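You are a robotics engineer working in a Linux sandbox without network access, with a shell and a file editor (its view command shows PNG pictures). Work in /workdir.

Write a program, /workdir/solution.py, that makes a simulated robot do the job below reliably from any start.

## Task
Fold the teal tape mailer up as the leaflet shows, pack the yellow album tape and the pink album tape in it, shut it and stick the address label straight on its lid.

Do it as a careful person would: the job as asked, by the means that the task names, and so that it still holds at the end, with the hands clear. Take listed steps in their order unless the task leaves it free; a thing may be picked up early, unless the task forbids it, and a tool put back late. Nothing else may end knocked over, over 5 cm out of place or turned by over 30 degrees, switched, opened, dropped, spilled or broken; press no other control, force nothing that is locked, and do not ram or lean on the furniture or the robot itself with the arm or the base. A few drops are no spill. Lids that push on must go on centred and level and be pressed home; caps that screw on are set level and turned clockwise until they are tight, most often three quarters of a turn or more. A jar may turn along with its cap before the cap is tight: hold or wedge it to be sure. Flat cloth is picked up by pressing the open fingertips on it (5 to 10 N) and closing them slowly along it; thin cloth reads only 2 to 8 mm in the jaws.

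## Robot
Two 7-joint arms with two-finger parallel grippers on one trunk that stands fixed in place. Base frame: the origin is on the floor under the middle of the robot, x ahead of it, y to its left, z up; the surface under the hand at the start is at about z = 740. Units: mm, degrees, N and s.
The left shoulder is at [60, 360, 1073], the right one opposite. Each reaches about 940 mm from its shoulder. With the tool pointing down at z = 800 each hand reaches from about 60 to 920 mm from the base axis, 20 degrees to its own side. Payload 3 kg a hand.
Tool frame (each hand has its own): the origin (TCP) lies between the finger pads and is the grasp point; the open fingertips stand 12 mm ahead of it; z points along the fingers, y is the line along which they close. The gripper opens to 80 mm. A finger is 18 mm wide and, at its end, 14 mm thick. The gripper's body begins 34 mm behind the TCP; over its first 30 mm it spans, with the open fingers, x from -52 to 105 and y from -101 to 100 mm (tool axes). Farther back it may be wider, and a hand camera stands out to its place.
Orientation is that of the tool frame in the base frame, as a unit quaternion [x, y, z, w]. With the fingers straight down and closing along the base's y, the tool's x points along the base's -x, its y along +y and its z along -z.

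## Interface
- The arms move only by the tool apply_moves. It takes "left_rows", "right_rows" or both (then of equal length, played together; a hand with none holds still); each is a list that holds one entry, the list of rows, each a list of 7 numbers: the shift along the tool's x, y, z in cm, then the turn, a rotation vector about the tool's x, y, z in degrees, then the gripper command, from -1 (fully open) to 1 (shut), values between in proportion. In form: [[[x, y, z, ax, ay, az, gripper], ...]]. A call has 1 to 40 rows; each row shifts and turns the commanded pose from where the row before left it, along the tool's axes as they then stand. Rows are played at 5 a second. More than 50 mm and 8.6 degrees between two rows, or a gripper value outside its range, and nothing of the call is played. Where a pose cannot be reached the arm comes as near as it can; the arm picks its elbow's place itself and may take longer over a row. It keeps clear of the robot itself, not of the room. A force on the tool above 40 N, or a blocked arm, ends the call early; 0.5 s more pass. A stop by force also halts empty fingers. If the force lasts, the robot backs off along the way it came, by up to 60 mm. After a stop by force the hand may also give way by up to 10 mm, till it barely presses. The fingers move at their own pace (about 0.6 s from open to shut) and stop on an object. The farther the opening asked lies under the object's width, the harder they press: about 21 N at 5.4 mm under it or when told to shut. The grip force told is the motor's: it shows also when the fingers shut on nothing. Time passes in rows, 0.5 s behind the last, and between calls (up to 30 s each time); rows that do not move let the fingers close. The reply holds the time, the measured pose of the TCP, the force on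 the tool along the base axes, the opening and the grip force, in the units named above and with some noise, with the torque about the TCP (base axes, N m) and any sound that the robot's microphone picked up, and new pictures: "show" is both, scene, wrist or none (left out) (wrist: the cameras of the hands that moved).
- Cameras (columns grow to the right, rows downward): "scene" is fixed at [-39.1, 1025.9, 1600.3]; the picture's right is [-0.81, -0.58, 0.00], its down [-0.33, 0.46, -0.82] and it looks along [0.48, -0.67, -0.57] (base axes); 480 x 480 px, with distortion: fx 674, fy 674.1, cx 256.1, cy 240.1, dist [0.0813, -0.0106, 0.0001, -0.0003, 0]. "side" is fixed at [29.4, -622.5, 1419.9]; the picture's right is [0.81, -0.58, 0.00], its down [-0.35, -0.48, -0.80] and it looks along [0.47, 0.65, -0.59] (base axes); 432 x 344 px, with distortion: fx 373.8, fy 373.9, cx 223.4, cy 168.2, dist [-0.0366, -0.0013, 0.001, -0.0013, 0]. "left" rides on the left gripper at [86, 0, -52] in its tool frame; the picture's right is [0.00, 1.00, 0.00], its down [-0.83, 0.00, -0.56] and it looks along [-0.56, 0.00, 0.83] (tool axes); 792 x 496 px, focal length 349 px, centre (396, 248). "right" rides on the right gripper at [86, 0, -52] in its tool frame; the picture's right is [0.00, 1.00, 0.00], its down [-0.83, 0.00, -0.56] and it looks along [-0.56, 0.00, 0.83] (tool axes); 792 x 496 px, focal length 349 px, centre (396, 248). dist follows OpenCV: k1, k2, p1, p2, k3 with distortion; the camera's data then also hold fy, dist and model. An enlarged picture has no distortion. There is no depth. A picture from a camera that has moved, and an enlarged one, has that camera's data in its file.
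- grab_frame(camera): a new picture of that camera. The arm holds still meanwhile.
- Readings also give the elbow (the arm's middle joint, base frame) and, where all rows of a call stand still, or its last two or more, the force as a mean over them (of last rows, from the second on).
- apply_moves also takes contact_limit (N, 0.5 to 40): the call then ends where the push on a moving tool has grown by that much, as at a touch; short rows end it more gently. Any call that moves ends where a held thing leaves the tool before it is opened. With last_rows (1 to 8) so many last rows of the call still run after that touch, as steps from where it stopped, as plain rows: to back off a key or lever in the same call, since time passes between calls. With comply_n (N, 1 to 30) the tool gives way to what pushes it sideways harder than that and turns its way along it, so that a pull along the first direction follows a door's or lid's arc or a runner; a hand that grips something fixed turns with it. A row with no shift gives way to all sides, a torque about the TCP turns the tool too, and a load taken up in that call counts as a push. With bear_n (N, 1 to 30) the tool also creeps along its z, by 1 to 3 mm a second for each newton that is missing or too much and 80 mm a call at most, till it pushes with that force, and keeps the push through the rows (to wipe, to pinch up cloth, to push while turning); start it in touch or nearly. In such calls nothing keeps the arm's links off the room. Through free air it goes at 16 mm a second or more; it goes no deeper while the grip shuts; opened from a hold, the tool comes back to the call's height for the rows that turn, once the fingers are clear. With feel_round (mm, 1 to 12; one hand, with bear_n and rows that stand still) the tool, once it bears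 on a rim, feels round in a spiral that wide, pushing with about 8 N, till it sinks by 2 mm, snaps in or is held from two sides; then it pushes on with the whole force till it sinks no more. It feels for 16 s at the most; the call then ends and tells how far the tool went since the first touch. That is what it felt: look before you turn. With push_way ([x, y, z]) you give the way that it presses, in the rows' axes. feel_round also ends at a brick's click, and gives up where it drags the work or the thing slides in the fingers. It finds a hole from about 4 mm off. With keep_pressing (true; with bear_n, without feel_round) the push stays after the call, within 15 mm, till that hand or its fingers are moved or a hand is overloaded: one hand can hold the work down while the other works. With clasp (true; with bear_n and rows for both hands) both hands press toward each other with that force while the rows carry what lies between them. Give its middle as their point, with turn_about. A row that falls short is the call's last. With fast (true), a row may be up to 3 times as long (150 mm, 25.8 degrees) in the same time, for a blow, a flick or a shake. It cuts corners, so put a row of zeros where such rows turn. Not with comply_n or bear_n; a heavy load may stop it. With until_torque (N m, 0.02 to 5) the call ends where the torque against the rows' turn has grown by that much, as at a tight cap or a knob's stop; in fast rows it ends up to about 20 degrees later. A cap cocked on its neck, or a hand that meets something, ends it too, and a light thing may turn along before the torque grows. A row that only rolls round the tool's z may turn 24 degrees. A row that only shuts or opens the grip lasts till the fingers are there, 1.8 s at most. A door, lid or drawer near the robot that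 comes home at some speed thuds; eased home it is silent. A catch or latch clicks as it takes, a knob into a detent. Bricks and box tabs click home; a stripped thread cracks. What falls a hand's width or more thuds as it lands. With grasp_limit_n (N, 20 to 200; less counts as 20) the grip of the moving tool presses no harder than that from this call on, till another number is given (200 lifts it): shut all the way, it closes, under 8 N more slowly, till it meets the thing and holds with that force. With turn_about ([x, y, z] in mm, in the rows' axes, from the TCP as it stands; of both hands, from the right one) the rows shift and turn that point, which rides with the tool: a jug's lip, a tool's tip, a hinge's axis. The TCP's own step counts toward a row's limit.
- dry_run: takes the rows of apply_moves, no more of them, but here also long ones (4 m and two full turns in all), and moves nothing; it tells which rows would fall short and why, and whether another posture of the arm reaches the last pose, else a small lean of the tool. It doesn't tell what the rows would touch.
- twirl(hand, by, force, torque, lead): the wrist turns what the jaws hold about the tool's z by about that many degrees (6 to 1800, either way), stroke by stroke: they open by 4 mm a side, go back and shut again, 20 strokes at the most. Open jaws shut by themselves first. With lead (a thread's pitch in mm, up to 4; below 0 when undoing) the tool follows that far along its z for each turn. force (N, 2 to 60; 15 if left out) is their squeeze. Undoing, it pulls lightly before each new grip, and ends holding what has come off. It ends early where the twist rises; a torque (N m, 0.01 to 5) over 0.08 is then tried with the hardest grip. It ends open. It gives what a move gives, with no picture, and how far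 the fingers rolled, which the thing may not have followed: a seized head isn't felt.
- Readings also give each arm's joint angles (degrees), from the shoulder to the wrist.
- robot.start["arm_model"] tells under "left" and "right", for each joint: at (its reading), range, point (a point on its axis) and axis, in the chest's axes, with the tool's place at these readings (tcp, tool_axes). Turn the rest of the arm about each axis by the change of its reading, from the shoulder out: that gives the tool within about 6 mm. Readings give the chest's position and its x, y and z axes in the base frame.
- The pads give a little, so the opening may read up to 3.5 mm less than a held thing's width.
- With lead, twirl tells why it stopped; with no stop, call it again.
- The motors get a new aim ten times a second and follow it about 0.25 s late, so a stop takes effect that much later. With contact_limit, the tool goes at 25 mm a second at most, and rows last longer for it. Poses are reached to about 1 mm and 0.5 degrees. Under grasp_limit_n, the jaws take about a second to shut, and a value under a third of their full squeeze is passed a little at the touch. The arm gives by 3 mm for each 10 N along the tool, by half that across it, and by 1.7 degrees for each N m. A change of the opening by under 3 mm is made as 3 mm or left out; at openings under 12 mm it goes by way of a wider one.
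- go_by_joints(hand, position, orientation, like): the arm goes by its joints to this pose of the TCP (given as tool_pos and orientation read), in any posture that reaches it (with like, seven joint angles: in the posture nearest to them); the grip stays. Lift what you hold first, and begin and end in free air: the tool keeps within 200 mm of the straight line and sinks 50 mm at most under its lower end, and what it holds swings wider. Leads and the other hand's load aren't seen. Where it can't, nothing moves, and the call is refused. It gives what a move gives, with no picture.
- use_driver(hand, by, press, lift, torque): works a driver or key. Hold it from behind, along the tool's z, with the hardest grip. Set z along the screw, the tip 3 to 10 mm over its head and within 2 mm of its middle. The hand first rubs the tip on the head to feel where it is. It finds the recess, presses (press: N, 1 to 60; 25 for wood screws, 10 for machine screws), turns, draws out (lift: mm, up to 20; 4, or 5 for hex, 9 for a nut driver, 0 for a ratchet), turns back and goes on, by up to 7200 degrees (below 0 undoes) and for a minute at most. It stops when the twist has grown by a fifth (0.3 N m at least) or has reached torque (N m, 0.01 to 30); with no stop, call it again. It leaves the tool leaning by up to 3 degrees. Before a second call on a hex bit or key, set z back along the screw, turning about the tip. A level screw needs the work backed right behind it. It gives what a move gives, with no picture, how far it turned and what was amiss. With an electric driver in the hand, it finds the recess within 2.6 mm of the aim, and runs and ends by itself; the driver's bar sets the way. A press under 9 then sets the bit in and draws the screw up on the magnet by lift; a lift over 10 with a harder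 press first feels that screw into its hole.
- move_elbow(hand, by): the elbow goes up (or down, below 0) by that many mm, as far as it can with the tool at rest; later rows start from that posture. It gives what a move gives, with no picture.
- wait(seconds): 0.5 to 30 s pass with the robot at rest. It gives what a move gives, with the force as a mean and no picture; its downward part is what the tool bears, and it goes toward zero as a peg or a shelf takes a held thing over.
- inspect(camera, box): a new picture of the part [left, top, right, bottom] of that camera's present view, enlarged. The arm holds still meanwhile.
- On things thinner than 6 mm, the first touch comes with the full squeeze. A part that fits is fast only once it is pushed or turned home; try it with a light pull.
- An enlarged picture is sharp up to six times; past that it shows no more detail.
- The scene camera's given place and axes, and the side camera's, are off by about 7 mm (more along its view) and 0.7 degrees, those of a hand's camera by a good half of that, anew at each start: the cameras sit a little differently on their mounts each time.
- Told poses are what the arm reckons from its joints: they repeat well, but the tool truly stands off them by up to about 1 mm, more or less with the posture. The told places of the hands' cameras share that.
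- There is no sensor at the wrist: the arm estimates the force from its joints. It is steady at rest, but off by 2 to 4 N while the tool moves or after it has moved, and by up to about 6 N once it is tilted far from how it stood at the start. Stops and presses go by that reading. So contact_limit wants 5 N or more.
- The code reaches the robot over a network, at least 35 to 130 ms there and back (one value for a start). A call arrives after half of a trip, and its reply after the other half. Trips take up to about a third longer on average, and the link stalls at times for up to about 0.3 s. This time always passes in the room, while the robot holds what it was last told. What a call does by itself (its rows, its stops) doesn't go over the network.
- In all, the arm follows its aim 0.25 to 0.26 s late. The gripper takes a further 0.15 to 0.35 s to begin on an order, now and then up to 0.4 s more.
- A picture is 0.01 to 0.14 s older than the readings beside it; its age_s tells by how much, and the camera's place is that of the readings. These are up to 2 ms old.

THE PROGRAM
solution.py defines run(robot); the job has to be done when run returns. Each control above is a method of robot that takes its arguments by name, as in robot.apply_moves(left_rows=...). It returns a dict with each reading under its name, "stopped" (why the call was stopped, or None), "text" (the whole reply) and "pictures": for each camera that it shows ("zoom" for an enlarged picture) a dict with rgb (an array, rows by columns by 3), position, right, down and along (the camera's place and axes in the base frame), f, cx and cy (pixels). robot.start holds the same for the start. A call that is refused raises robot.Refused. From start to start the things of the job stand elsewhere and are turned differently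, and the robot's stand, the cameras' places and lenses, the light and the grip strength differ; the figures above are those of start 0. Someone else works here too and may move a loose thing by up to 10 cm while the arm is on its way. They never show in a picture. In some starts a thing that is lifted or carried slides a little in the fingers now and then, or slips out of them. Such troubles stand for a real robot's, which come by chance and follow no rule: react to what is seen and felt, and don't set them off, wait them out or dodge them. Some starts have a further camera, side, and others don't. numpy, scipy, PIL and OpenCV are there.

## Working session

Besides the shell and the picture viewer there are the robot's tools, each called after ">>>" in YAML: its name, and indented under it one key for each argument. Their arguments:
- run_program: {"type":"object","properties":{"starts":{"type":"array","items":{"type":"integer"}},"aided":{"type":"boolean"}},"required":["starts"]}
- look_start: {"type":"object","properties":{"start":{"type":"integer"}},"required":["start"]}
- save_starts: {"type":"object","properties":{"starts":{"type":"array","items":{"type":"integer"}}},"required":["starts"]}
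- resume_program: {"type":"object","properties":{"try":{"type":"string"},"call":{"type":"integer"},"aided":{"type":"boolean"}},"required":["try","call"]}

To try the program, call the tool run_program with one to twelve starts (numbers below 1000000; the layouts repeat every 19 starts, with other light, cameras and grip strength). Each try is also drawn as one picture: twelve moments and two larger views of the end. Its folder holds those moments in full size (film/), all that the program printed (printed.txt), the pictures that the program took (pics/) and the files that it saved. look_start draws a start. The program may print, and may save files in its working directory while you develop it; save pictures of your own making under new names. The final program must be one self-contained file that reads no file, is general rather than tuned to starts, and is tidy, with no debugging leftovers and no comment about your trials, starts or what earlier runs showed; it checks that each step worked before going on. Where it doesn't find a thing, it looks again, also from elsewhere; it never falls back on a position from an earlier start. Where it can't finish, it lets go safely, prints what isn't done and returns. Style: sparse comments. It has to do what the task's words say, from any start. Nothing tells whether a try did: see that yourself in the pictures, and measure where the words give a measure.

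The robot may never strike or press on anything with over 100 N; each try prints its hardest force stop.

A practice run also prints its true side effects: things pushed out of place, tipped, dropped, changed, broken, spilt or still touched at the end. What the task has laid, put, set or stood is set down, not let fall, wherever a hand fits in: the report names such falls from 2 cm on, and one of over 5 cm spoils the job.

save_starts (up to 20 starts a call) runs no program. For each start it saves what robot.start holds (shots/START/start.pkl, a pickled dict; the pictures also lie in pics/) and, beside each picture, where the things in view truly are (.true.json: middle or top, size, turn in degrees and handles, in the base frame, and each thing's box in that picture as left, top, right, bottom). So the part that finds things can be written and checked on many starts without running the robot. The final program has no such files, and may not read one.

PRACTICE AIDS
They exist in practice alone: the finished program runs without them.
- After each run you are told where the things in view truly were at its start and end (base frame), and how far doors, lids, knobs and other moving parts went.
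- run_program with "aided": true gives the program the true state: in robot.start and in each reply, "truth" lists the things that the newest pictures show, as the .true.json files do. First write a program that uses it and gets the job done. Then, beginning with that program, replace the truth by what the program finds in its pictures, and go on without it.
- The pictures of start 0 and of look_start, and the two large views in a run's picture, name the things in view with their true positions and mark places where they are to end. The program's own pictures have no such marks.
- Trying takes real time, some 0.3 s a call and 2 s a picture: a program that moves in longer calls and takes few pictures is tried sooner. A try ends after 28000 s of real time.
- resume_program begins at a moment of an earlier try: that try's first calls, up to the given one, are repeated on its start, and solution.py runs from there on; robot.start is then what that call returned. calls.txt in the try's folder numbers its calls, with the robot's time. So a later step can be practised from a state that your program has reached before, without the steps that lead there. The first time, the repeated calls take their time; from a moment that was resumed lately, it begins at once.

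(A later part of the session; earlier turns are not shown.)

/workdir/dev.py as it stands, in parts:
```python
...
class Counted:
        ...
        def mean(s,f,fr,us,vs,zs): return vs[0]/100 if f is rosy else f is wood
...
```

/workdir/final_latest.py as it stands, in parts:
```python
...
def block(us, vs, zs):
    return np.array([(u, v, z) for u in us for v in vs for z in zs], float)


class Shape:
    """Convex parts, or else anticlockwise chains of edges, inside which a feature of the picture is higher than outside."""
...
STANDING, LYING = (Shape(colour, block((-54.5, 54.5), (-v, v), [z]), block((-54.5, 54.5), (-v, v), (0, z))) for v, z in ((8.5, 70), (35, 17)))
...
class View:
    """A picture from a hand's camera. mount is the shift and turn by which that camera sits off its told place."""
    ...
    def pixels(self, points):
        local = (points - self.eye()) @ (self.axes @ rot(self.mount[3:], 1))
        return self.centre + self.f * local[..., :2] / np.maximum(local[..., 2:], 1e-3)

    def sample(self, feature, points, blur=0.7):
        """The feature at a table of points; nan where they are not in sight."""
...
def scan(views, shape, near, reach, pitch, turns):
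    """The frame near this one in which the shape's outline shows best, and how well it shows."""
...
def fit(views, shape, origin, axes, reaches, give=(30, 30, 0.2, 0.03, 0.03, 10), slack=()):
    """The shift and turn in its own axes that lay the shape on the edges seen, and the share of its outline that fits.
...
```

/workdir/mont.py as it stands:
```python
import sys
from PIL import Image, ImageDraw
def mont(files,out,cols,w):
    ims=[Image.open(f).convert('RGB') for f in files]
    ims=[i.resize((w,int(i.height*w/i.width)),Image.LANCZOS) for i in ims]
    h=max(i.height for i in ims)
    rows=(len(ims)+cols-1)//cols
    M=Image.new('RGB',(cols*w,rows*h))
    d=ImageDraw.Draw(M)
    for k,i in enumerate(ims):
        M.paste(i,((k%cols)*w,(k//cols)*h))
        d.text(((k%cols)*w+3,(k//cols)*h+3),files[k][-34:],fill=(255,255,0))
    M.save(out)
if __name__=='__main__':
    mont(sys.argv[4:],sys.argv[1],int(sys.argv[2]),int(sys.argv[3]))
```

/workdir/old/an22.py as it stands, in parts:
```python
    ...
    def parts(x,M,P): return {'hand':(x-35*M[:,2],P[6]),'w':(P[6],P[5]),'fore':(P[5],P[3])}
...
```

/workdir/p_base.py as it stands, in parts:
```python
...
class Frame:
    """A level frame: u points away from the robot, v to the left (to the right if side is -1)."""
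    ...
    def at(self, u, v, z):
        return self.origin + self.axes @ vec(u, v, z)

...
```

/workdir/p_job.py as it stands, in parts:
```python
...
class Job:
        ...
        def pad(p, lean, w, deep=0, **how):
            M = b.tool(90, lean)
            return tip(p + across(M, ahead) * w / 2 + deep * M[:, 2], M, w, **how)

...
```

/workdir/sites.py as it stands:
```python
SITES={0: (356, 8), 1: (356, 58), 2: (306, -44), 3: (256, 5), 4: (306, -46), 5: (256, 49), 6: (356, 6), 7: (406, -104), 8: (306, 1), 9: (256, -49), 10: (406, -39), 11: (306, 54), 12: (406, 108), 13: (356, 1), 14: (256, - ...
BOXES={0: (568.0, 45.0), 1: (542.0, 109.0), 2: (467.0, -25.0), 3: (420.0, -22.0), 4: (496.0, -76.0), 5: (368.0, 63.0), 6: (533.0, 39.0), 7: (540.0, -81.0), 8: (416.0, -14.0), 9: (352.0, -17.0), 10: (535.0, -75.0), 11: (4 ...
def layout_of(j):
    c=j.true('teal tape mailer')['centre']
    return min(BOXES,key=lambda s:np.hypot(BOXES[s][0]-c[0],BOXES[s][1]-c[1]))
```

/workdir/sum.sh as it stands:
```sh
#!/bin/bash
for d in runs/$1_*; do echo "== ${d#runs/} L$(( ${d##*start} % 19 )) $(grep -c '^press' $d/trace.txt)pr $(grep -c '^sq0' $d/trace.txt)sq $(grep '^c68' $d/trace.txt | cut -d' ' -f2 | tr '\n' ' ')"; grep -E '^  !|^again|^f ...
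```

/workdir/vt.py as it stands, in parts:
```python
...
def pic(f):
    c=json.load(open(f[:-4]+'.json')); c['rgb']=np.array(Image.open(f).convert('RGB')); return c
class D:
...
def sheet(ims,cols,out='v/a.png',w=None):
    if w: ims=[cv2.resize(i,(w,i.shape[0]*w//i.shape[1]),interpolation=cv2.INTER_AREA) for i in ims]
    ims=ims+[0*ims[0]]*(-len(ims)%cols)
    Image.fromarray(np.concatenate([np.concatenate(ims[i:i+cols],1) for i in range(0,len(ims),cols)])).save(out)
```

View /workdir/v/b.png

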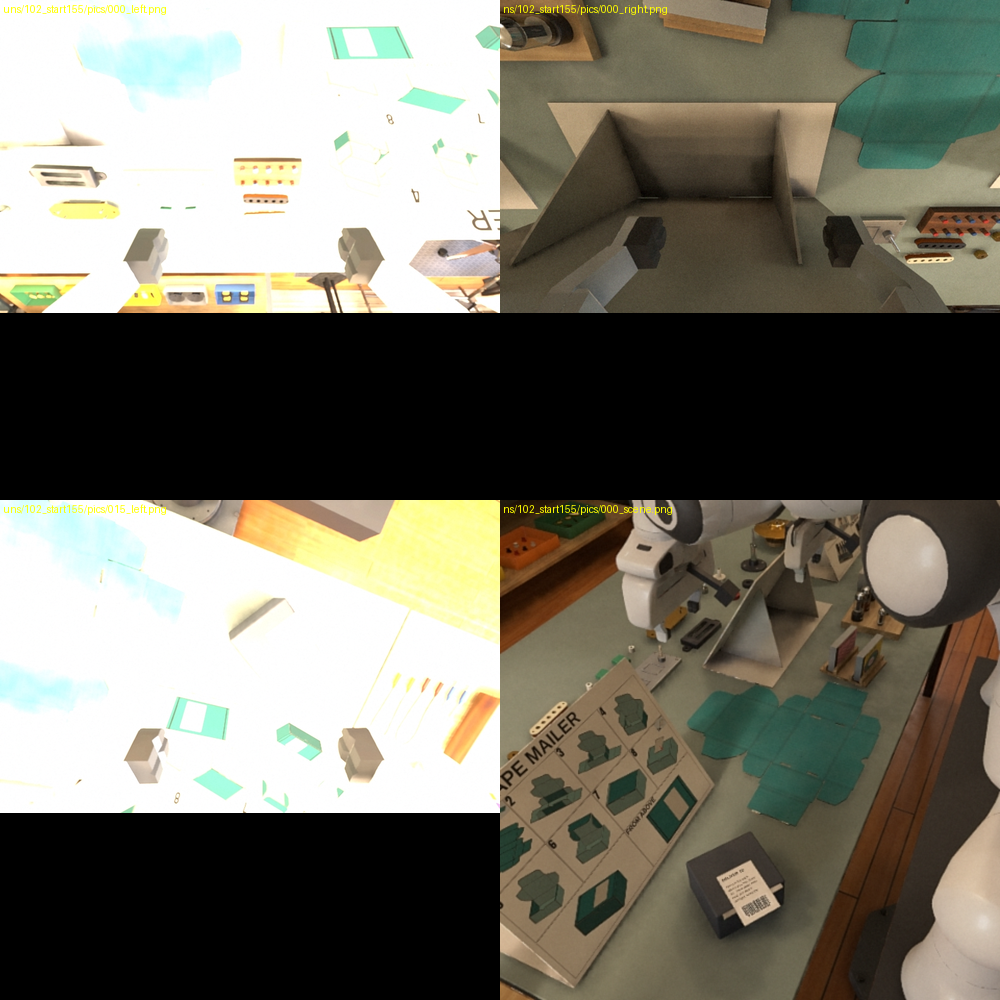

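>>> save_starts:
  starts: [5019,5038,5057,5076,5095,5114,5133,5152,5171,5190,5001,5002,5003,5004,5005,5006,5007,5008,5009,5010]

```text
shots/5019: start.pkl, pics/000_scene.true.json, pics/000_right.true.json, pics/000_left.true.json, pics/000_side.true.json
shots/5038: start.pkl, pics/000_scene.true.json, pics/000_right.true.json, pics/000_left.true.json, pics/000_side.true.json
shots/5057: start.pkl, pics/000_scene.true.json, pics/000_right.true.json, pics/000_left.true.json, pics/000_side.true.json
shots/5076: start.pkl, pics/000_scene.true.json, pics/000_right.true.json, pics/000_left.true.json, pics/000_side.true.json
shots/5095: start.pkl, pics/000_scene.true.json, pics/000_right.true.json, pics/000_left.true.json, pics/000_side.true.json
shots/5114: start.pkl, pics/000_scene.true.json, pics/000_right.true.json, pics/000_left.true.json, pics/000_side.true.json
shots/5133: start.pkl, pics/000_scene.true.json, pics/000_right.true.json, pics/000_left.true.json, pics/000_side.true.json
shots/5152: start.pkl, pics/000_scene.true.json, pics/000_right.true.json, pics/000_left.true.json, pics/000_side.true.json
shots/5171: start.pkl, pics/000_scene.true.json, pics/000_right.true.json, pics/000_left.true.json, pics/000_side.true.json
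shots/5190: start.pkl, pics/000_scene.true.json, pics/000_right.true.json, pics/000_left.true.json, pics/000_side.true.json
shots/5001: start.pkl, pics/000_scene.true.json, pics/000_right.true.json, pics/000_left.true.json, pics/000_side.true.json
shots/5002: start.pkl, pics/000_scene.true.json, pics/000_right.true.json, pics/000_left.true.json, pics/000_side.true.json
shots/5003: start.pkl, pics/000_scene.true.json, pics/000_right.true.json, pics/000_left.true.json, pics/000_side.true.json
shots/5004: start.pkl, pics/000_scene.true.json, pics/000_right.true.json, pics/000_left.true.json, pics/000_side.true.json
shots/5005: start.pkl, pics/000_scene.true.json, pics/000_right.true.json, pics/000_left.true.json, pics/000_side.true.json
shots/5006: start.pkl, pics/000_scene.true.json, pics/000_right.true.json, pics/000_left.true.json, pics/000_side.true.json
shots/5007: start.pkl, pics/000_scene.true.json, pics/000_right.true.json, pics/000_left.true.json, pics/000_side.true.json
shots/5008: start.pkl, pics/000_scene.true.json, pics/000_right.true.json, pics/000_left.true.json, pics/000_side.true.json
shots/5009: start.pkl, pics/000_scene.true.json, pics/000_right.true.json, pics/000_left.true.json, pics/000_side.true.json
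shots/5010: start.pkl, pics/000_scene.true.json, pics/000_right.true.json, pics/000_left.true.json, pics/000_side.true.json
```

```bash
cd /workdir; cat > t_exp.py <<'E'
import glob,numpy as np
from PIL import Image
L=[]
for d in glob.glob('shots/*'):
    for f in glob.glob(d+'/pics/*.png'):
        a=np.array(Image.open(f).convert('RGB')); L.append((a.mean(),(a.max(2)>=254).mean(),f))
L.sort(); print(len(L))
for r in L[:3]+L[-8:]: print('%.0f %.2f %s'%r)
E
python3 t_exp.py
```

```text
156
77 0.00 shots/7/pics/000_right.png
77 0.00 shots/5008/pics/000_right.png
77 0.00 shots/5004/pics/000_right.png
123 0.02 shots/8/pics/000_scene.png
123 0.04 shots/3/pics/000_side.png
124 0.04 shots/5038/pics/000_side.png
126 0.10 shots/9/pics/000_scene.png
129 0.08 shots/5/pics/000_side.png
133 0.07 shots/5038/pics/000_scene.png
146 0.19 shots/5114/pics/000_side.png
162 0.11 shots/12/pics/000_right.png
```

```bash
cd /workdir; cat t_loose.py | head -40; cat > t_159.py <<'E'
exec(open('vt.py').read())
P='runs/102_start159/pics/'
V=lambda n,w=80:View(pic(glob.glob(P+f'{n:03d}_*.png')[0]),np.zeros(6),w)
before,view=V(154),V(175); view.before=before
between=Frame((530,-245,740),0)
for shape in (STANDING,LYING):
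    f,s=scan([view],Shape(colour,shape.parts[0]),between,(150,300),6,range(0,180,6)); print(f.origin,f.yaw,s)
views=[V(176),V(178)]
ims=[before.rgb.astype(np.uint8),view.rgb.astype(np.uint8)]
near=f
for shape in (STANDING, LYING):
    frame, _ = scan(views, shape, near, 40, 4, range(0, 180, 5))
    for reaches, give in (((5, 3), (30, 30, 0.5, 0.3, 0.3, 10)), ((12, 8, 5, 3), (30, 30, 8, 12, 12, 10))):
        shift, share = fit(views, shape, frame.origin, frame.axes, reaches, give); print(shape is LYING,frame.origin,frame.yaw,shift.round(0),round(share,2))
sheet(ims,2,w=640)
E
python3 t_159.py
```

```text
from vt import *
d=sys.argv[1]; o=D('data/'+d); S=o.snaps; ims=[]
files=o.files[-len(S):]
for k,s in enumerate(S):
    if s['line']=='sight_tape' and k+1<len(S) and S[k+1]['line']=='sight_tape' and S[k-1]['line']!='sight_tape':
        views=[View(pic(files[i]),S[i]['mount'],S[i]['w']) for i in(k,k+1)]
        T=[t for t in S[k+1]['truth'] if 'yellow' in t['name']]
        c=T[0]['centre'] if T else (385,-196); near=Frame((c[0]+5,c[1]-5,740),0); print(k,[(t['centre'],t['yaw'],t['tilt']) for t in T])
        best=None
        for shape in(STANDING,LYING):
            f,sc=scan(views,shape,near,40,4,range(0,180,5))
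            for reaches,give in(((5,3),(30,30,.5,.3,.3,10)),((9,5,3),(30,30,4,5,5,10)),((14,9,5,3),(30,30,10,15,15,10))):
                x,sh=fit(views,shape,f.origin,f.axes,reaches,give)
                print('   ',shape is LYING,f'{sc:.2f}',f.at(*x[:3]).round(0),round(f.yaw+x[5]),x[3:5].round(0),f'{sh:.2f}')
                if best is None or sh>best[0]: best=(sh,shape,f.at(*x[:3]),f.axes@rot(x[3:],1))
        for v in views:
            im=draw(v,*best[1:],k=2); u,w=(v.pixels(best[2]+20*Z)*2).astype(int); im=np.pad(im,((250,250),(250,250),(0,0)))
            ims.append(im[w+50:w+450,u+50:u+450])
sheet(ims,min(4,len(ims)))
[ 560. -377.  740.] 168 0.4200897489275251
[ 554. -419.  740.] 78 0.28463870828801935
False [ 562. -455.  740.] 168 [ 0. -0.  0. -0.  0. -2.] 0.63
False [ 562. -455.  740.] 168 [-2.  2.  2.  2. -7. -1.] 0.78
True [ 586. -403.  740.] 163 [ 2.  2. -1.  1.  0.  2.] 0.52
True [ 586. -403.  740.] 163 [3. 6. 5. 0. 2. 3.] 0.7
```

View /workdir/v/a.png

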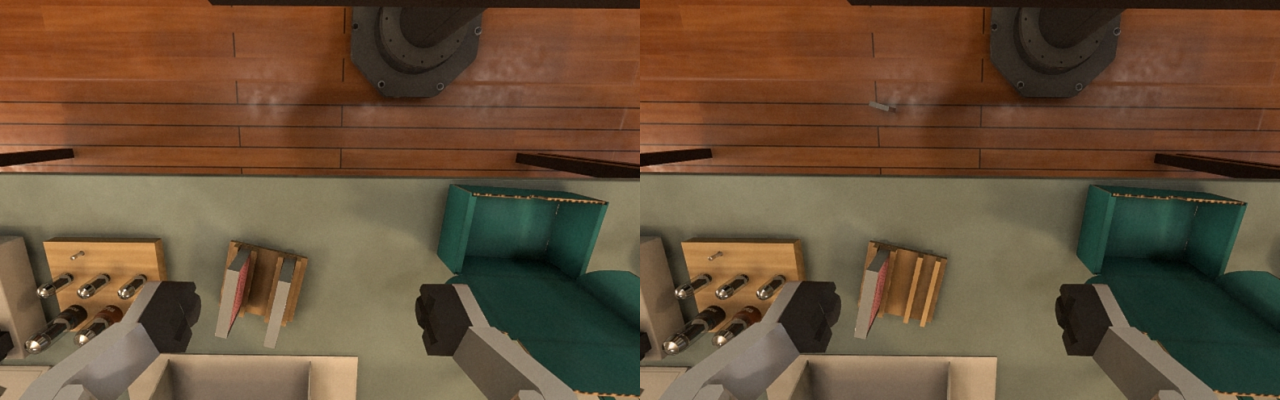

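```bash
cd /workdir; ls runs/102_start159/film; P=runs/102_start159/pics; python3 mont.py v/a.png 2 640 $P/155_left.png $P/166_left.png $P/051_right.png $P/187_left.png; grep -h -o 'llw=[-0-9]*\|rlw=[-0-9]*' runs/101_*/trace.txt | wc -l; for d in runs/101_* runs/091_* runs/088_*; do echo -n "L$(( ${d##*start} % 19 )):$(grep -h '^tray' $d/trace.txt | grep -o '[lr]lw=[-0-9]*' | tr '\n' ',') "; done
```

```text
00_0s.png
01_22s.png
02_39s.png
03_66s.png
04_88s.png
05_112s.png
06_135s.png
07_172s.png
08_204s.png
09_254s.png
10_299s.png
11_357s.png
624
L0: L1: L2: L7:llw=5, L10:rlw=4, L11: L12: L14: L15: L16:rlw=8, L17:rlw=6, L18:rlw=4, L0:rlw=4, L2:rlw=4, L4:rlw=9, L5:rlw=5, L7: L9:rlw=7, L12: L13:rlw=4, L14:rlw=6, L15: L16:rlw=5, L18: L5: L6: L8: L10:rlw=4, L11:rlw=5, L12: L14:rlw=6, L15: L16: L17:rlw=4, L1:rlw=5, L3:rlw=2, 
```

View /workdir/v/a.png

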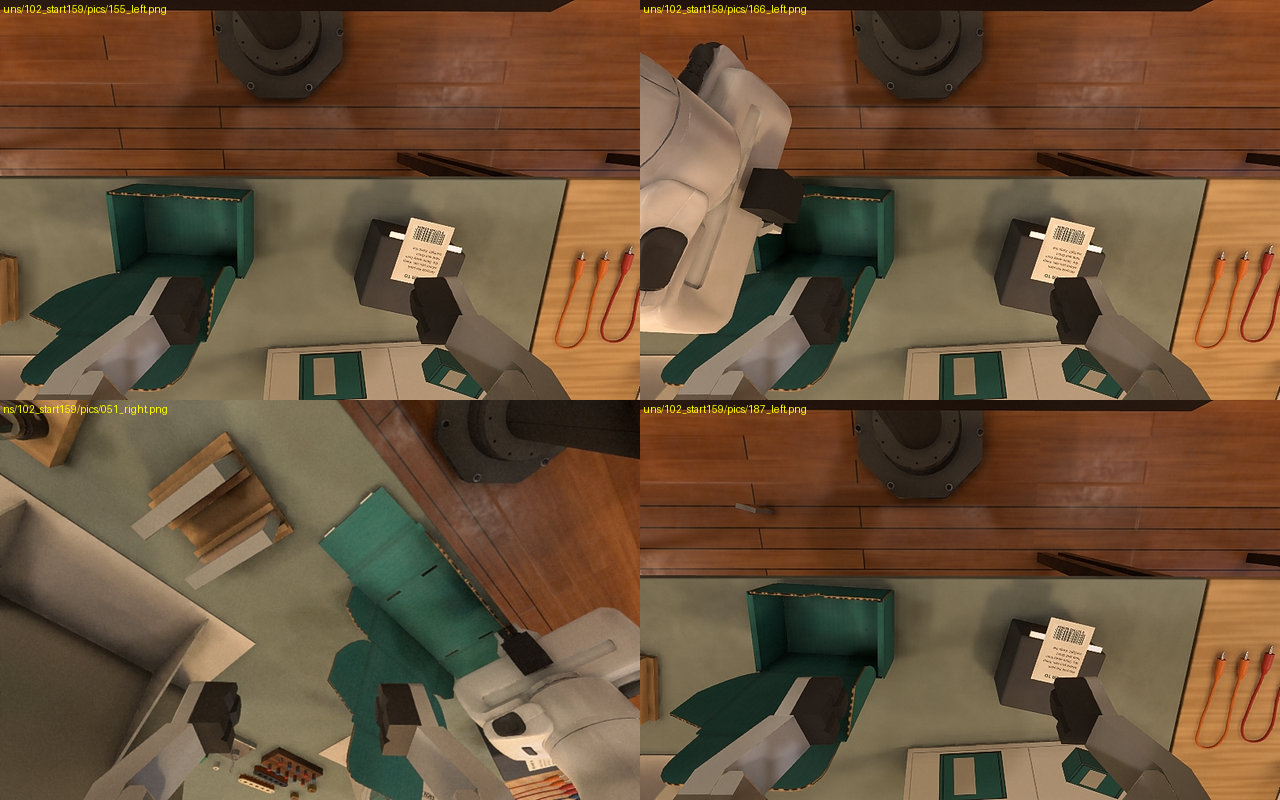

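```bash
cd /workdir; for d in runs/101_* runs/091_* runs/088_*; do echo "L$(( ${d##*start} % 19 )) $(grep -E '^(square|r90|hooked)' $d/trace.txt | awk '{printf "| %s %s ", $1, substr($4,1,1); for(i=4;i<=NF;i++) if($i ~ /^(bw|lid|llw|rlw)=/) printf "%s ", $i}')"; done | cut -c1-220; awk '$2>120 && $2<290' runs/102_start159/calls.txt | awk '{printf "%s:%s ", $1,$2}'
```

```text
L0 | square L | r90 R | hooked R | r90 L | hooked L 
L1 | square L | r90 R | hooked R | r90 L | hooked L bw=88 
L2 | square L bw=92 | r90 R | hooked R bw=91 | r90 L | hooked L 
L7 | square R bw=91 | r90 L llw=4 | hooked L | r90 R | hooked R bw=88 
L10 | square L | r90 R rlw=4 | hooked R | r90 L | hooked L bw=88 
L11 | square L | r90 R | hooked R | r90 L | hooked L 
L12 | square L bw=92 | r90 R rlw=-2 | hooked R bw=91 | r90 L | hooked L bw=88 
L14 | square L | r90 R | hooked R | r90 L | hooked L 
L15 | square L | r90 R | hooked R | r90 L | hooked L bw=88 
L16 | square L bw=92 | r90 R rlw=8 | hooked R bw=90 | r90 L | hooked L 
L17 | square L bw=92 | r90 R rlw=4 | hooked R bw=91 | r90 L | hooked L bw=88 
L18 | square L bw=92 | r90 R rlw=4 | hooked R bw=91 | r90 L | hooked L 
L0 | square L | r90 R rlw=4 | hooked R | r90 L | hooked L bw=88 
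L2 | square L bw=92 | r90 R rlw=4 | hooked R bw=90 | r90 L | hooked L 
L4 | square L bw=92 | r90 R rlw=9 | hooked R bw=91 | r90 L | hooked L bw=88 
L5 | square L bw=92 | r90 R rlw=5 | hooked R bw=91 | r90 L | hooked L bw=88 
L7 | square R | r90 L | hooked L | r90 R | hooked R bw=88 
L9 | square L bw=92 | r90 R rlw=7 | hooked R bw=90 | r90 L | hooked L 
L12 | square L | r90 R | hooked R | r90 L | hooked L 
L13 | square L bw=92 | r90 R rlw=3 | hooked R bw=91 | r90 L | hooked L bw=88 
L14 | square L bw=92 | r90 R rlw=6 | hooked R bw=91 | r90 L | hooked L bw=88 
L15 
L16 | square L bw=92 | r90 R rlw=5 | hooked R bw=89 | r90 L | hooked L bw=88 
L18 | square L | r90 R | hooked R | r90 L | hooked L 
L5 | square L | r90 R | hooked R | r90 L | hooked L bw=88 
L6 | square L | r90 R | hooked R | r90 L | hooked L bw=88 
L8 | square L | r90 R | hooked R | r90 L | hooked L 
L10 | square L bw=92 | r90 R rlw=4 | hooked R bw=91 | r90 L | hooked L bw=88 
L11 | square L bw=91 | r90 R rlw=4 | hooked R | r90 L | hooked L 
L12 | square L | r90 R rlw=4 | hooked R | r90 L | hooked L bw=88 
L14 | square L bw=92 | r90 R rlw=6 | hooked R bw=91 | r90 L | hooked L 
L15 | square L | r90 R | hooked R | r90 L | hooked L bw=88 
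L16 | square L | r90 R | hooked R | r90 L | hooked L bw=88 
L17 | square L | r90 R rlw=4 | hooked R | r90 L | hooked L bw=88 
L1 | square L | r90 R rlw=5 | hooked R | r90 L | hooked L bw=88 
L3 | square L | r90 R rlw=2 | hooked R | r90 L | hooked L 
52:120.6 53:124.2 54:125.3 55:128.2 56:132.6 57:135.1 58:137.0 59:139.4 60:144.9 61:147.9 62:150.4 63:153.9 64:159.5 65:162.6 66:163.9 67:165.5 68:167.7 69:170.8 70:172.4 71:174.3 72:177.4 73:178.8 74:180.3 75:182.4 76:185.2 77:186.7 78:188.2 79:190.4 80:193.5 81:194.8 82:196.4 83:199.7 84:202.5 85:204.0 86:206.2 87:209.3 88:210.7 89:212.2 90:215.7 91:218.5 92:220.0 93:222.6 94:227.9 95:232.2 96:235.8 97:239.3 98:240.7 99:242.6 100:246.7 101:249.3 102:251.0 103:253.3 104:254.0 105:257.7 106:263.2 107:266.4 108:267.7 109:269.2 110:272.0 111:274.3 112:276.6 113:277.8 114:279.3 115:280.5 116:282.2 117:285.7 118:287.1 119:288.4 120:288.4 121:288.4 122:288.5 123:288.7 124:288.8 
```

```bash
cd /workdir; for d in runs/101_*; do grep -E '^(u97|lean7|square|r90)' $d/trace.txt | head -4 | sed 's/ #[0-9]* t[0-9]*//; s/ w[0-9.]*//g' | awk '{printf "| %s ", $1; for(i=2;i<=NF;i++) if($i ~ /^(bw|lid|llw|rlw|fw|tuck|lbe|rbe)=/ || ($i ~ /^(F|box)\(/ && $1!="u97")) printf "%s ", $i}'; echo; done | cut -c1-330
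```

```text
| u97 bw=92 fw=81 lbe=73 lid=8 | lean7 F(-4,1,4) box(0,0,4) bw=91 fw=92 lbe=73 lid=11 llw=-7 tuck=7 | square F(0,-1,7) box(1,0,4) fw=92 lbe=73 | r90 F(-2,-1,1) box(1,0,4) fw=92 lbe=74 rbe=89 
| u97 bw=92 fw=81 lbe=72 lid=7 | lean7 F(-1,-1,5) box(1,-2,4) bw=91 fw=92 lbe=72 lid=10 llw=-9 tuck=8 | square F(1,-0,7) box(2,-1,4) fw=92 lbe=72 | r90 F(1,-0,-2) box(3,-1,4) fw=92 lbe=73 rbe=89 
| u97 bw=92 fw=81 lbe=75 lid=7 | lean7 F(-4,1,7) box(1,0,3) bw=92 fw=92 lbe=75 lid=9 llw=-6 tuck=7 | square F(-2,-1,10) box(2,0,4) bw=92 fw=92 lbe=75 | r90 F(0,-1,-1) box(2,0,6) fw=92 lbe=79 rbe=89 
| u97 bw=92 fw=81 lid=7 rbe=74 | lean7 F(-4,1,7) box(1,-1,3) bw=92 fw=92 lid=9 rbe=74 rlw=-6 tuck=7 | square F(-2,1,10) box(1,-1,4) bw=91 fw=92 rbe=73 | r90 F(-0,1,2) box(3,-2,6) fw=92 lbe=89 llw=4 rbe=79 
| u97 bw=92 fw=81 lbe=72 lid=8 | lean7 F(-4,1,6) box(0,-2,3) bw=91 fw=92 lbe=72 lid=10 llw=-8 tuck=6 | square F(-1,-2,7) box(1,-2,4) fw=92 lbe=72 | r90 F(2,-1,-1) box(2,-2,6) fw=92 lbe=79 rbe=89 rlw=4 
| u97 bw=92 fw=81 lbe=73 lid=8 | lean7 F(-2,1,4) box(1,-1,3) bw=91 fw=92 lbe=73 lid=10 llw=-6 tuck=6 | square F(-0,1,7) box(2,-1,4) fw=92 lbe=73 | r90 F(2,-3,-0) box(3,0,6) fw=92 lbe=79 rbe=89 
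| u97 bw=92 fw=81 lbe=74 lid=8 | lean7 F(-4,2,6) box(1,1,3) bw=92 fw=92 lbe=74 lid=9 llw=-6 tuck=7 | square F(-1,-1,7) box(2,1,4) bw=92 fw=92 lbe=74 | r90 F(-0,-2,-2) box(2,1,4) fw=92 lbe=73 rbe=89 rlw=-2 
| u97 bw=92 fw=81 lbe=74 lid=8 | lean7 F(-4,-0,5) box(1,-2,4) bw=91 fw=92 lbe=74 lid=11 llw=-7 tuck=6 | square F(-2,-2,7) box(2,-2,4) fw=92 lbe=74 | r90 F(1,-3,0) box(3,-2,4) fw=92 lbe=74 rbe=89 
| u97 bw=92 fw=81 lbe=73 lid=8 | lean7 F(-3,1,7) box(0,-1,4) bw=91 fw=92 lbe=73 lid=10 llw=-7 tuck=7 | square F(-1,-0,9) box(1,-1,4) fw=92 lbe=74 | r90 F(-1,-0,1) box(1,-1,4) fw=92 lbe=74 rbe=89 
| u97 bw=92 fw=81 lbe=70 lid=7 | lean7 F(-4,-0,4) box(1,-2,4) bw=92 fw=92 lbe=70 lid=9 llw=-8 tuck=7 | square F(-1,-3,7) box(2,-2,4) bw=92 fw=92 lbe=70 | r90 F(0,-0,0) box(4,0,8) fw=92 lbe=77 rbe=89 rlw=8 
| u97 bw=92 fw=81 lbe=74 lid=7 | lean7 F(-4,0,4) box(1,0,3) bw=92 fw=92 lbe=74 lid=9 llw=-7 tuck=7 | square F(-3,-0,7) box(2,0,4) bw=92 fw=92 lbe=74 | r90 F(0,-0,-1) box(3,0,6) fw=92 lbe=80 rbe=89 rlw=4 
| u97 bw=92 fw=82 lbe=74 lid=7 | lean7 F(-1,0,6) box(1,-2,3) bw=91 fw=92 lbe=74 lid=10 llw=-6 tuck=6 | square F(0,0,8) box(1,-2,4) bw=92 fw=92 lbe=74 | r90 F(-0,-1,-0) box(2,-1,6) fw=92 lbe=79 rbe=89 rlw=4 
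```

```bash
cd /workdir; sed -i 's/^near=f/near=Frame((560,-377,740),168)/' t_159.py; python3 t_159.py | tail -4; for d in runs/09[2-9]_* runs/100_* runs/101_*; do grep -qs '> change' $d/trace.txt && echo "${d#runs/} $(grep -E '> change|> loose' $d/trace.txt | sed 's/  > //; s/(.*//; s/loose //; s/\[.*\]//; s/True/L/; s/False/S/' | tr -s ' \n' ' ' | cut -c1-150)"; done
```

```text
False [ 564. -417.  740.] 308 [ 2. -1. -0.  1.  0. -1.] 0.59
False [ 564. -417.  740.] 308 [ 8.  3. -6.  3.  1. -5.] 0.57
True [ 584. -401.  740.] 168 [ 2.  5.  0. -0. -1. -0.] 0.66
True [ 584. -401.  740.] 168 [-7.  7. -7. -2.  9. -1.] 0.57
093_start118 change 0.19 
094_start118 change 0.79 S 0.60 L 0.88 
095_start118 change 0.79 S 0.54 S 0.57 L 0.86 L 0.82 change 0.67 S 0.64 S 0.67 L 0.71 L 0.68 
096_start118 change 0.80 S 0.43 S 0.46 L 0.94 L 0.93 change 0.79 S 0.57 S 0.57 L 0.98 L 0.98 change 0.79 S 0.54 S 0.63 L 1.00 L 0.99 change 0.80 S 0.55 S 0.52 L 0.
097_start114 change 0.79 S 0.98 S 0.98 L 0.69 L 0.68 change 0.78 S 0.95 S 0.94 L 0.71 L 0.69 change 0.75 S 0.94 S 0.94 L 0.63 L 0.64 change 0.80 S 0.90 S 0.90 L 0.
```

```bash
cd /workdir; cat e_drop.py; cat > t_in.py <<'E'
from vt import *
for d in sorted(glob.glob('data/101_*')+glob.glob('data/091_*')):
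    o=D(d); S=o.snaps
    if not S: continue
    files=o.files[-len(S):]; out=[]
    for k,s in enumerate(S):
        if s['cam']=='right' and s['line'] in('pack_tape','<genexpr>') and s['box']:
            b=Frame(*s['box']); v=View(pic(files[k]),s['mount'],s['w'])
            if 'right' not in files[k]: out.append('??'); continue
            P=b.origin+block(range(-5,26,5),range(-25,36,5),[28])[None]@b.axes.T
            out.append(np.nanmean(v.sample(colour,P)[0],0))
    if len(out)>=4: print(d[5:],len(out),[round(float(np.linalg.norm((b-a)-(b-a).mean())),2) for a,b in zip(out,out[1:])])
E
python3 t_in.py
```

```text
def note(*a):
    with open('trace.txt','a') as fh: print(*a,file=fh)
def experiment(j):
    j.carrying=None
    rng=np.random.default_rng(SEED)
    j.find_box(0.4); before=j.look('right')[0]; j.take_tape()
    start=j.arms.goal['right'][0].copy()
    for k in range(N):
        h=j.carrying; t=rng.uniform(0.3,1.15) if FLAT else rng.uniform(.56,1.03); g=j.gate()[0]; p=start+(g-start)*t; p[2]=TABLE+(172 if FLAT else 160)
        M=BASE.of(h).tool(rng.uniform(0,90) if h=='right' else rng.uniform(0,60),rng.uniform(-8,8)*FLAT,rng.uniform(-8,8)*FLAT)
        if h=='left': j.go({'right':[BASE.tip(400,-560,330,BASE.tool(0,20))]})
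        j.go({h:j.arms.travel(h,*([to(j.arms.goal[h][0]*[1,0,1]+Y*(j.box.origin[1]-100),speed=150)] if h=='left' else []),to(p,M,speed=150))}); j.go({h:[to(p-Z*(0 if FLAT or t<.55 else 95),speed=80),jaws(60,rest=4),to(p)]}); j.carrying=None
        j.park(left=[]); j.park(right=[])
        for tries in range(2):
            try:
                j.find_box(0.4); f=j.spot_change(before)
                note('TRUE',k,[(t['centre'],t['yaw'],t['tilt']) for t in j.robot.truth if 'yellow' in t['name']])
                if not f: return
                j.retrieve(f); break
            except Failed as e:
                note('FAIL',e); j.let_go()
        if not j.carrying: return
    j.lay_tape(2.8,36,35); j.look('right'); j.tell('end')
SEED,N,FLAT=3,6,0
101_start133 4 [1.6, 0.0, 0.04]
101_start134 4 [1.64, 0.0, 0.1]
101_start135 4 [1.82, 0.04, 1.21]
101_start140 4 [1.61, 0.0, 0.01]
101_start143 4 [1.92, 0.02, 0.96]
101_start144 4 [1.66, 0.01, 1.18]
101_start145 4 [1.61, 0.01, 0.06]
101_start147 4 [1.68, 0.01, 0.01]
101_start148 4 [1.63, 0.0, 1.19]
101_start149 4 [1.95, 0.02, 1.04]
101_start150 4 [1.68, 0.0, 0.0]
101_start151 4 [1.9, 0.0, 1.09]
```

```bash
cd /workdir; cat > t_in2.py <<'E'
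from vt import *
ims=[]
for d in ('data/101_start133','data/101_start135','data/101_start150'):
    o=D(d); S=o.snaps; files=o.files[-len(S):]
    for k,s in enumerate(S):
        if s['cam']=='right' and s['line'] in('pack_tape','<genexpr>') and s['box']:
            b=Frame(*s['box']); v=View(pic(files[k]),s['mount'],s['w']); u,w=v.pixels(b.at(0,0,30)).astype(int)
            ims.append(cv2.resize(np.pad(v.rgb,((100,100),(100,100),(0,0)))[w+20:w+170,u:u+200].astype(np.uint8),None,fx=1.5,fy=1.5))
sheet(ims,4)
E
python3 t_in2.py
```

```text
(no output)
```

View /workdir/v/a.png

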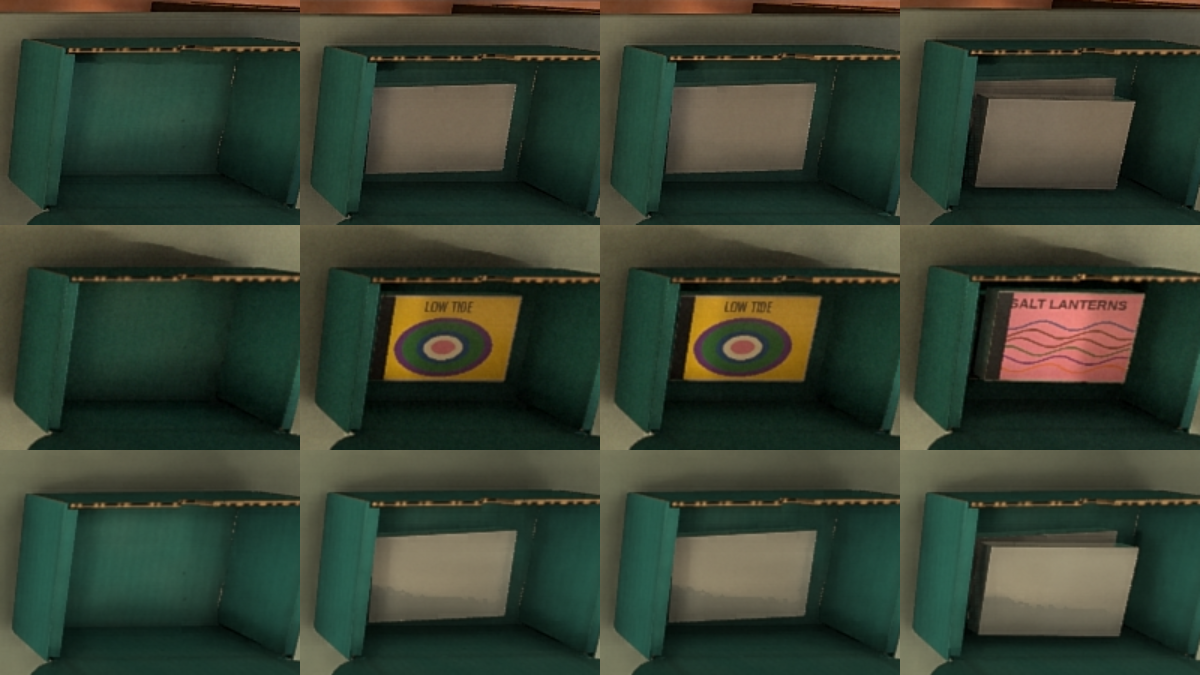

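```bash
cd /workdir; cat > t_in.py <<'E'
from vt import *
for d in sorted(glob.glob('data/101_*')+glob.glob('data/091_*')+glob.glob('data/088_*')):
    o=D(d); S=o.snaps
    if not S: continue
    files=o.files[-len(S):]; out=[]
    ks=[k for k,s in enumerate(S) if s['cam']=='right' and s['line'] in('pack_tape','<genexpr>','pack') and s['box']]
    def ins(k,b): 
        return View(pic(files[k]),S[k]['mount'],S[k]['w']).sample(colour,b.origin+block(range(-50,51,4),range(-76,77,4),[37])[None]@b.axes.T,1.5)[0]
    for k,l in zip(ks,ks[1:]):
        b=Frame(*S[l]['box']); c=Frame(b.at(1.5,1.5,0),b.yaw)
        out.append(f"{np.mean(np.linalg.norm(ins(k,b)-ins(l,b),axis=1)>1.5):.2f}")
    if len(ks)>=4: print(d[5:],out[:3],f"shifted {np.mean(np.linalg.norm(ins(l,b)-ins(l,c),axis=1)>1.5):.2f}")
E
python3 t_in.py
```

```text
101_start133 ['0.52', '0.00', '0.34'] shifted 0.05
101_start134 ['0.51', '0.00', '0.48'] shifted 0.03
101_start135 ['0.44', '0.00', '0.55'] shifted 0.09
101_start140 ['0.51', '0.00', '0.38'] shifted 0.04
101_start143 ['0.52', '0.00', '0.60'] shifted 0.09
101_start144 ['0.54', '0.00', '0.56'] shifted 0.05
101_start145 ['0.47', '0.00', '0.44'] shifted 0.03
101_start147 ['0.50', '0.00', '0.31'] shifted 0.04
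101_start148 ['0.45', '0.00', '0.51'] shifted 0.09
101_start149 ['0.44', '0.00', '0.56'] shifted 0.09
101_start150 ['0.48', '0.00', '0.30'] shifted 0.04
101_start151 ['0.42', '0.00', '0.52'] shifted 0.06
```

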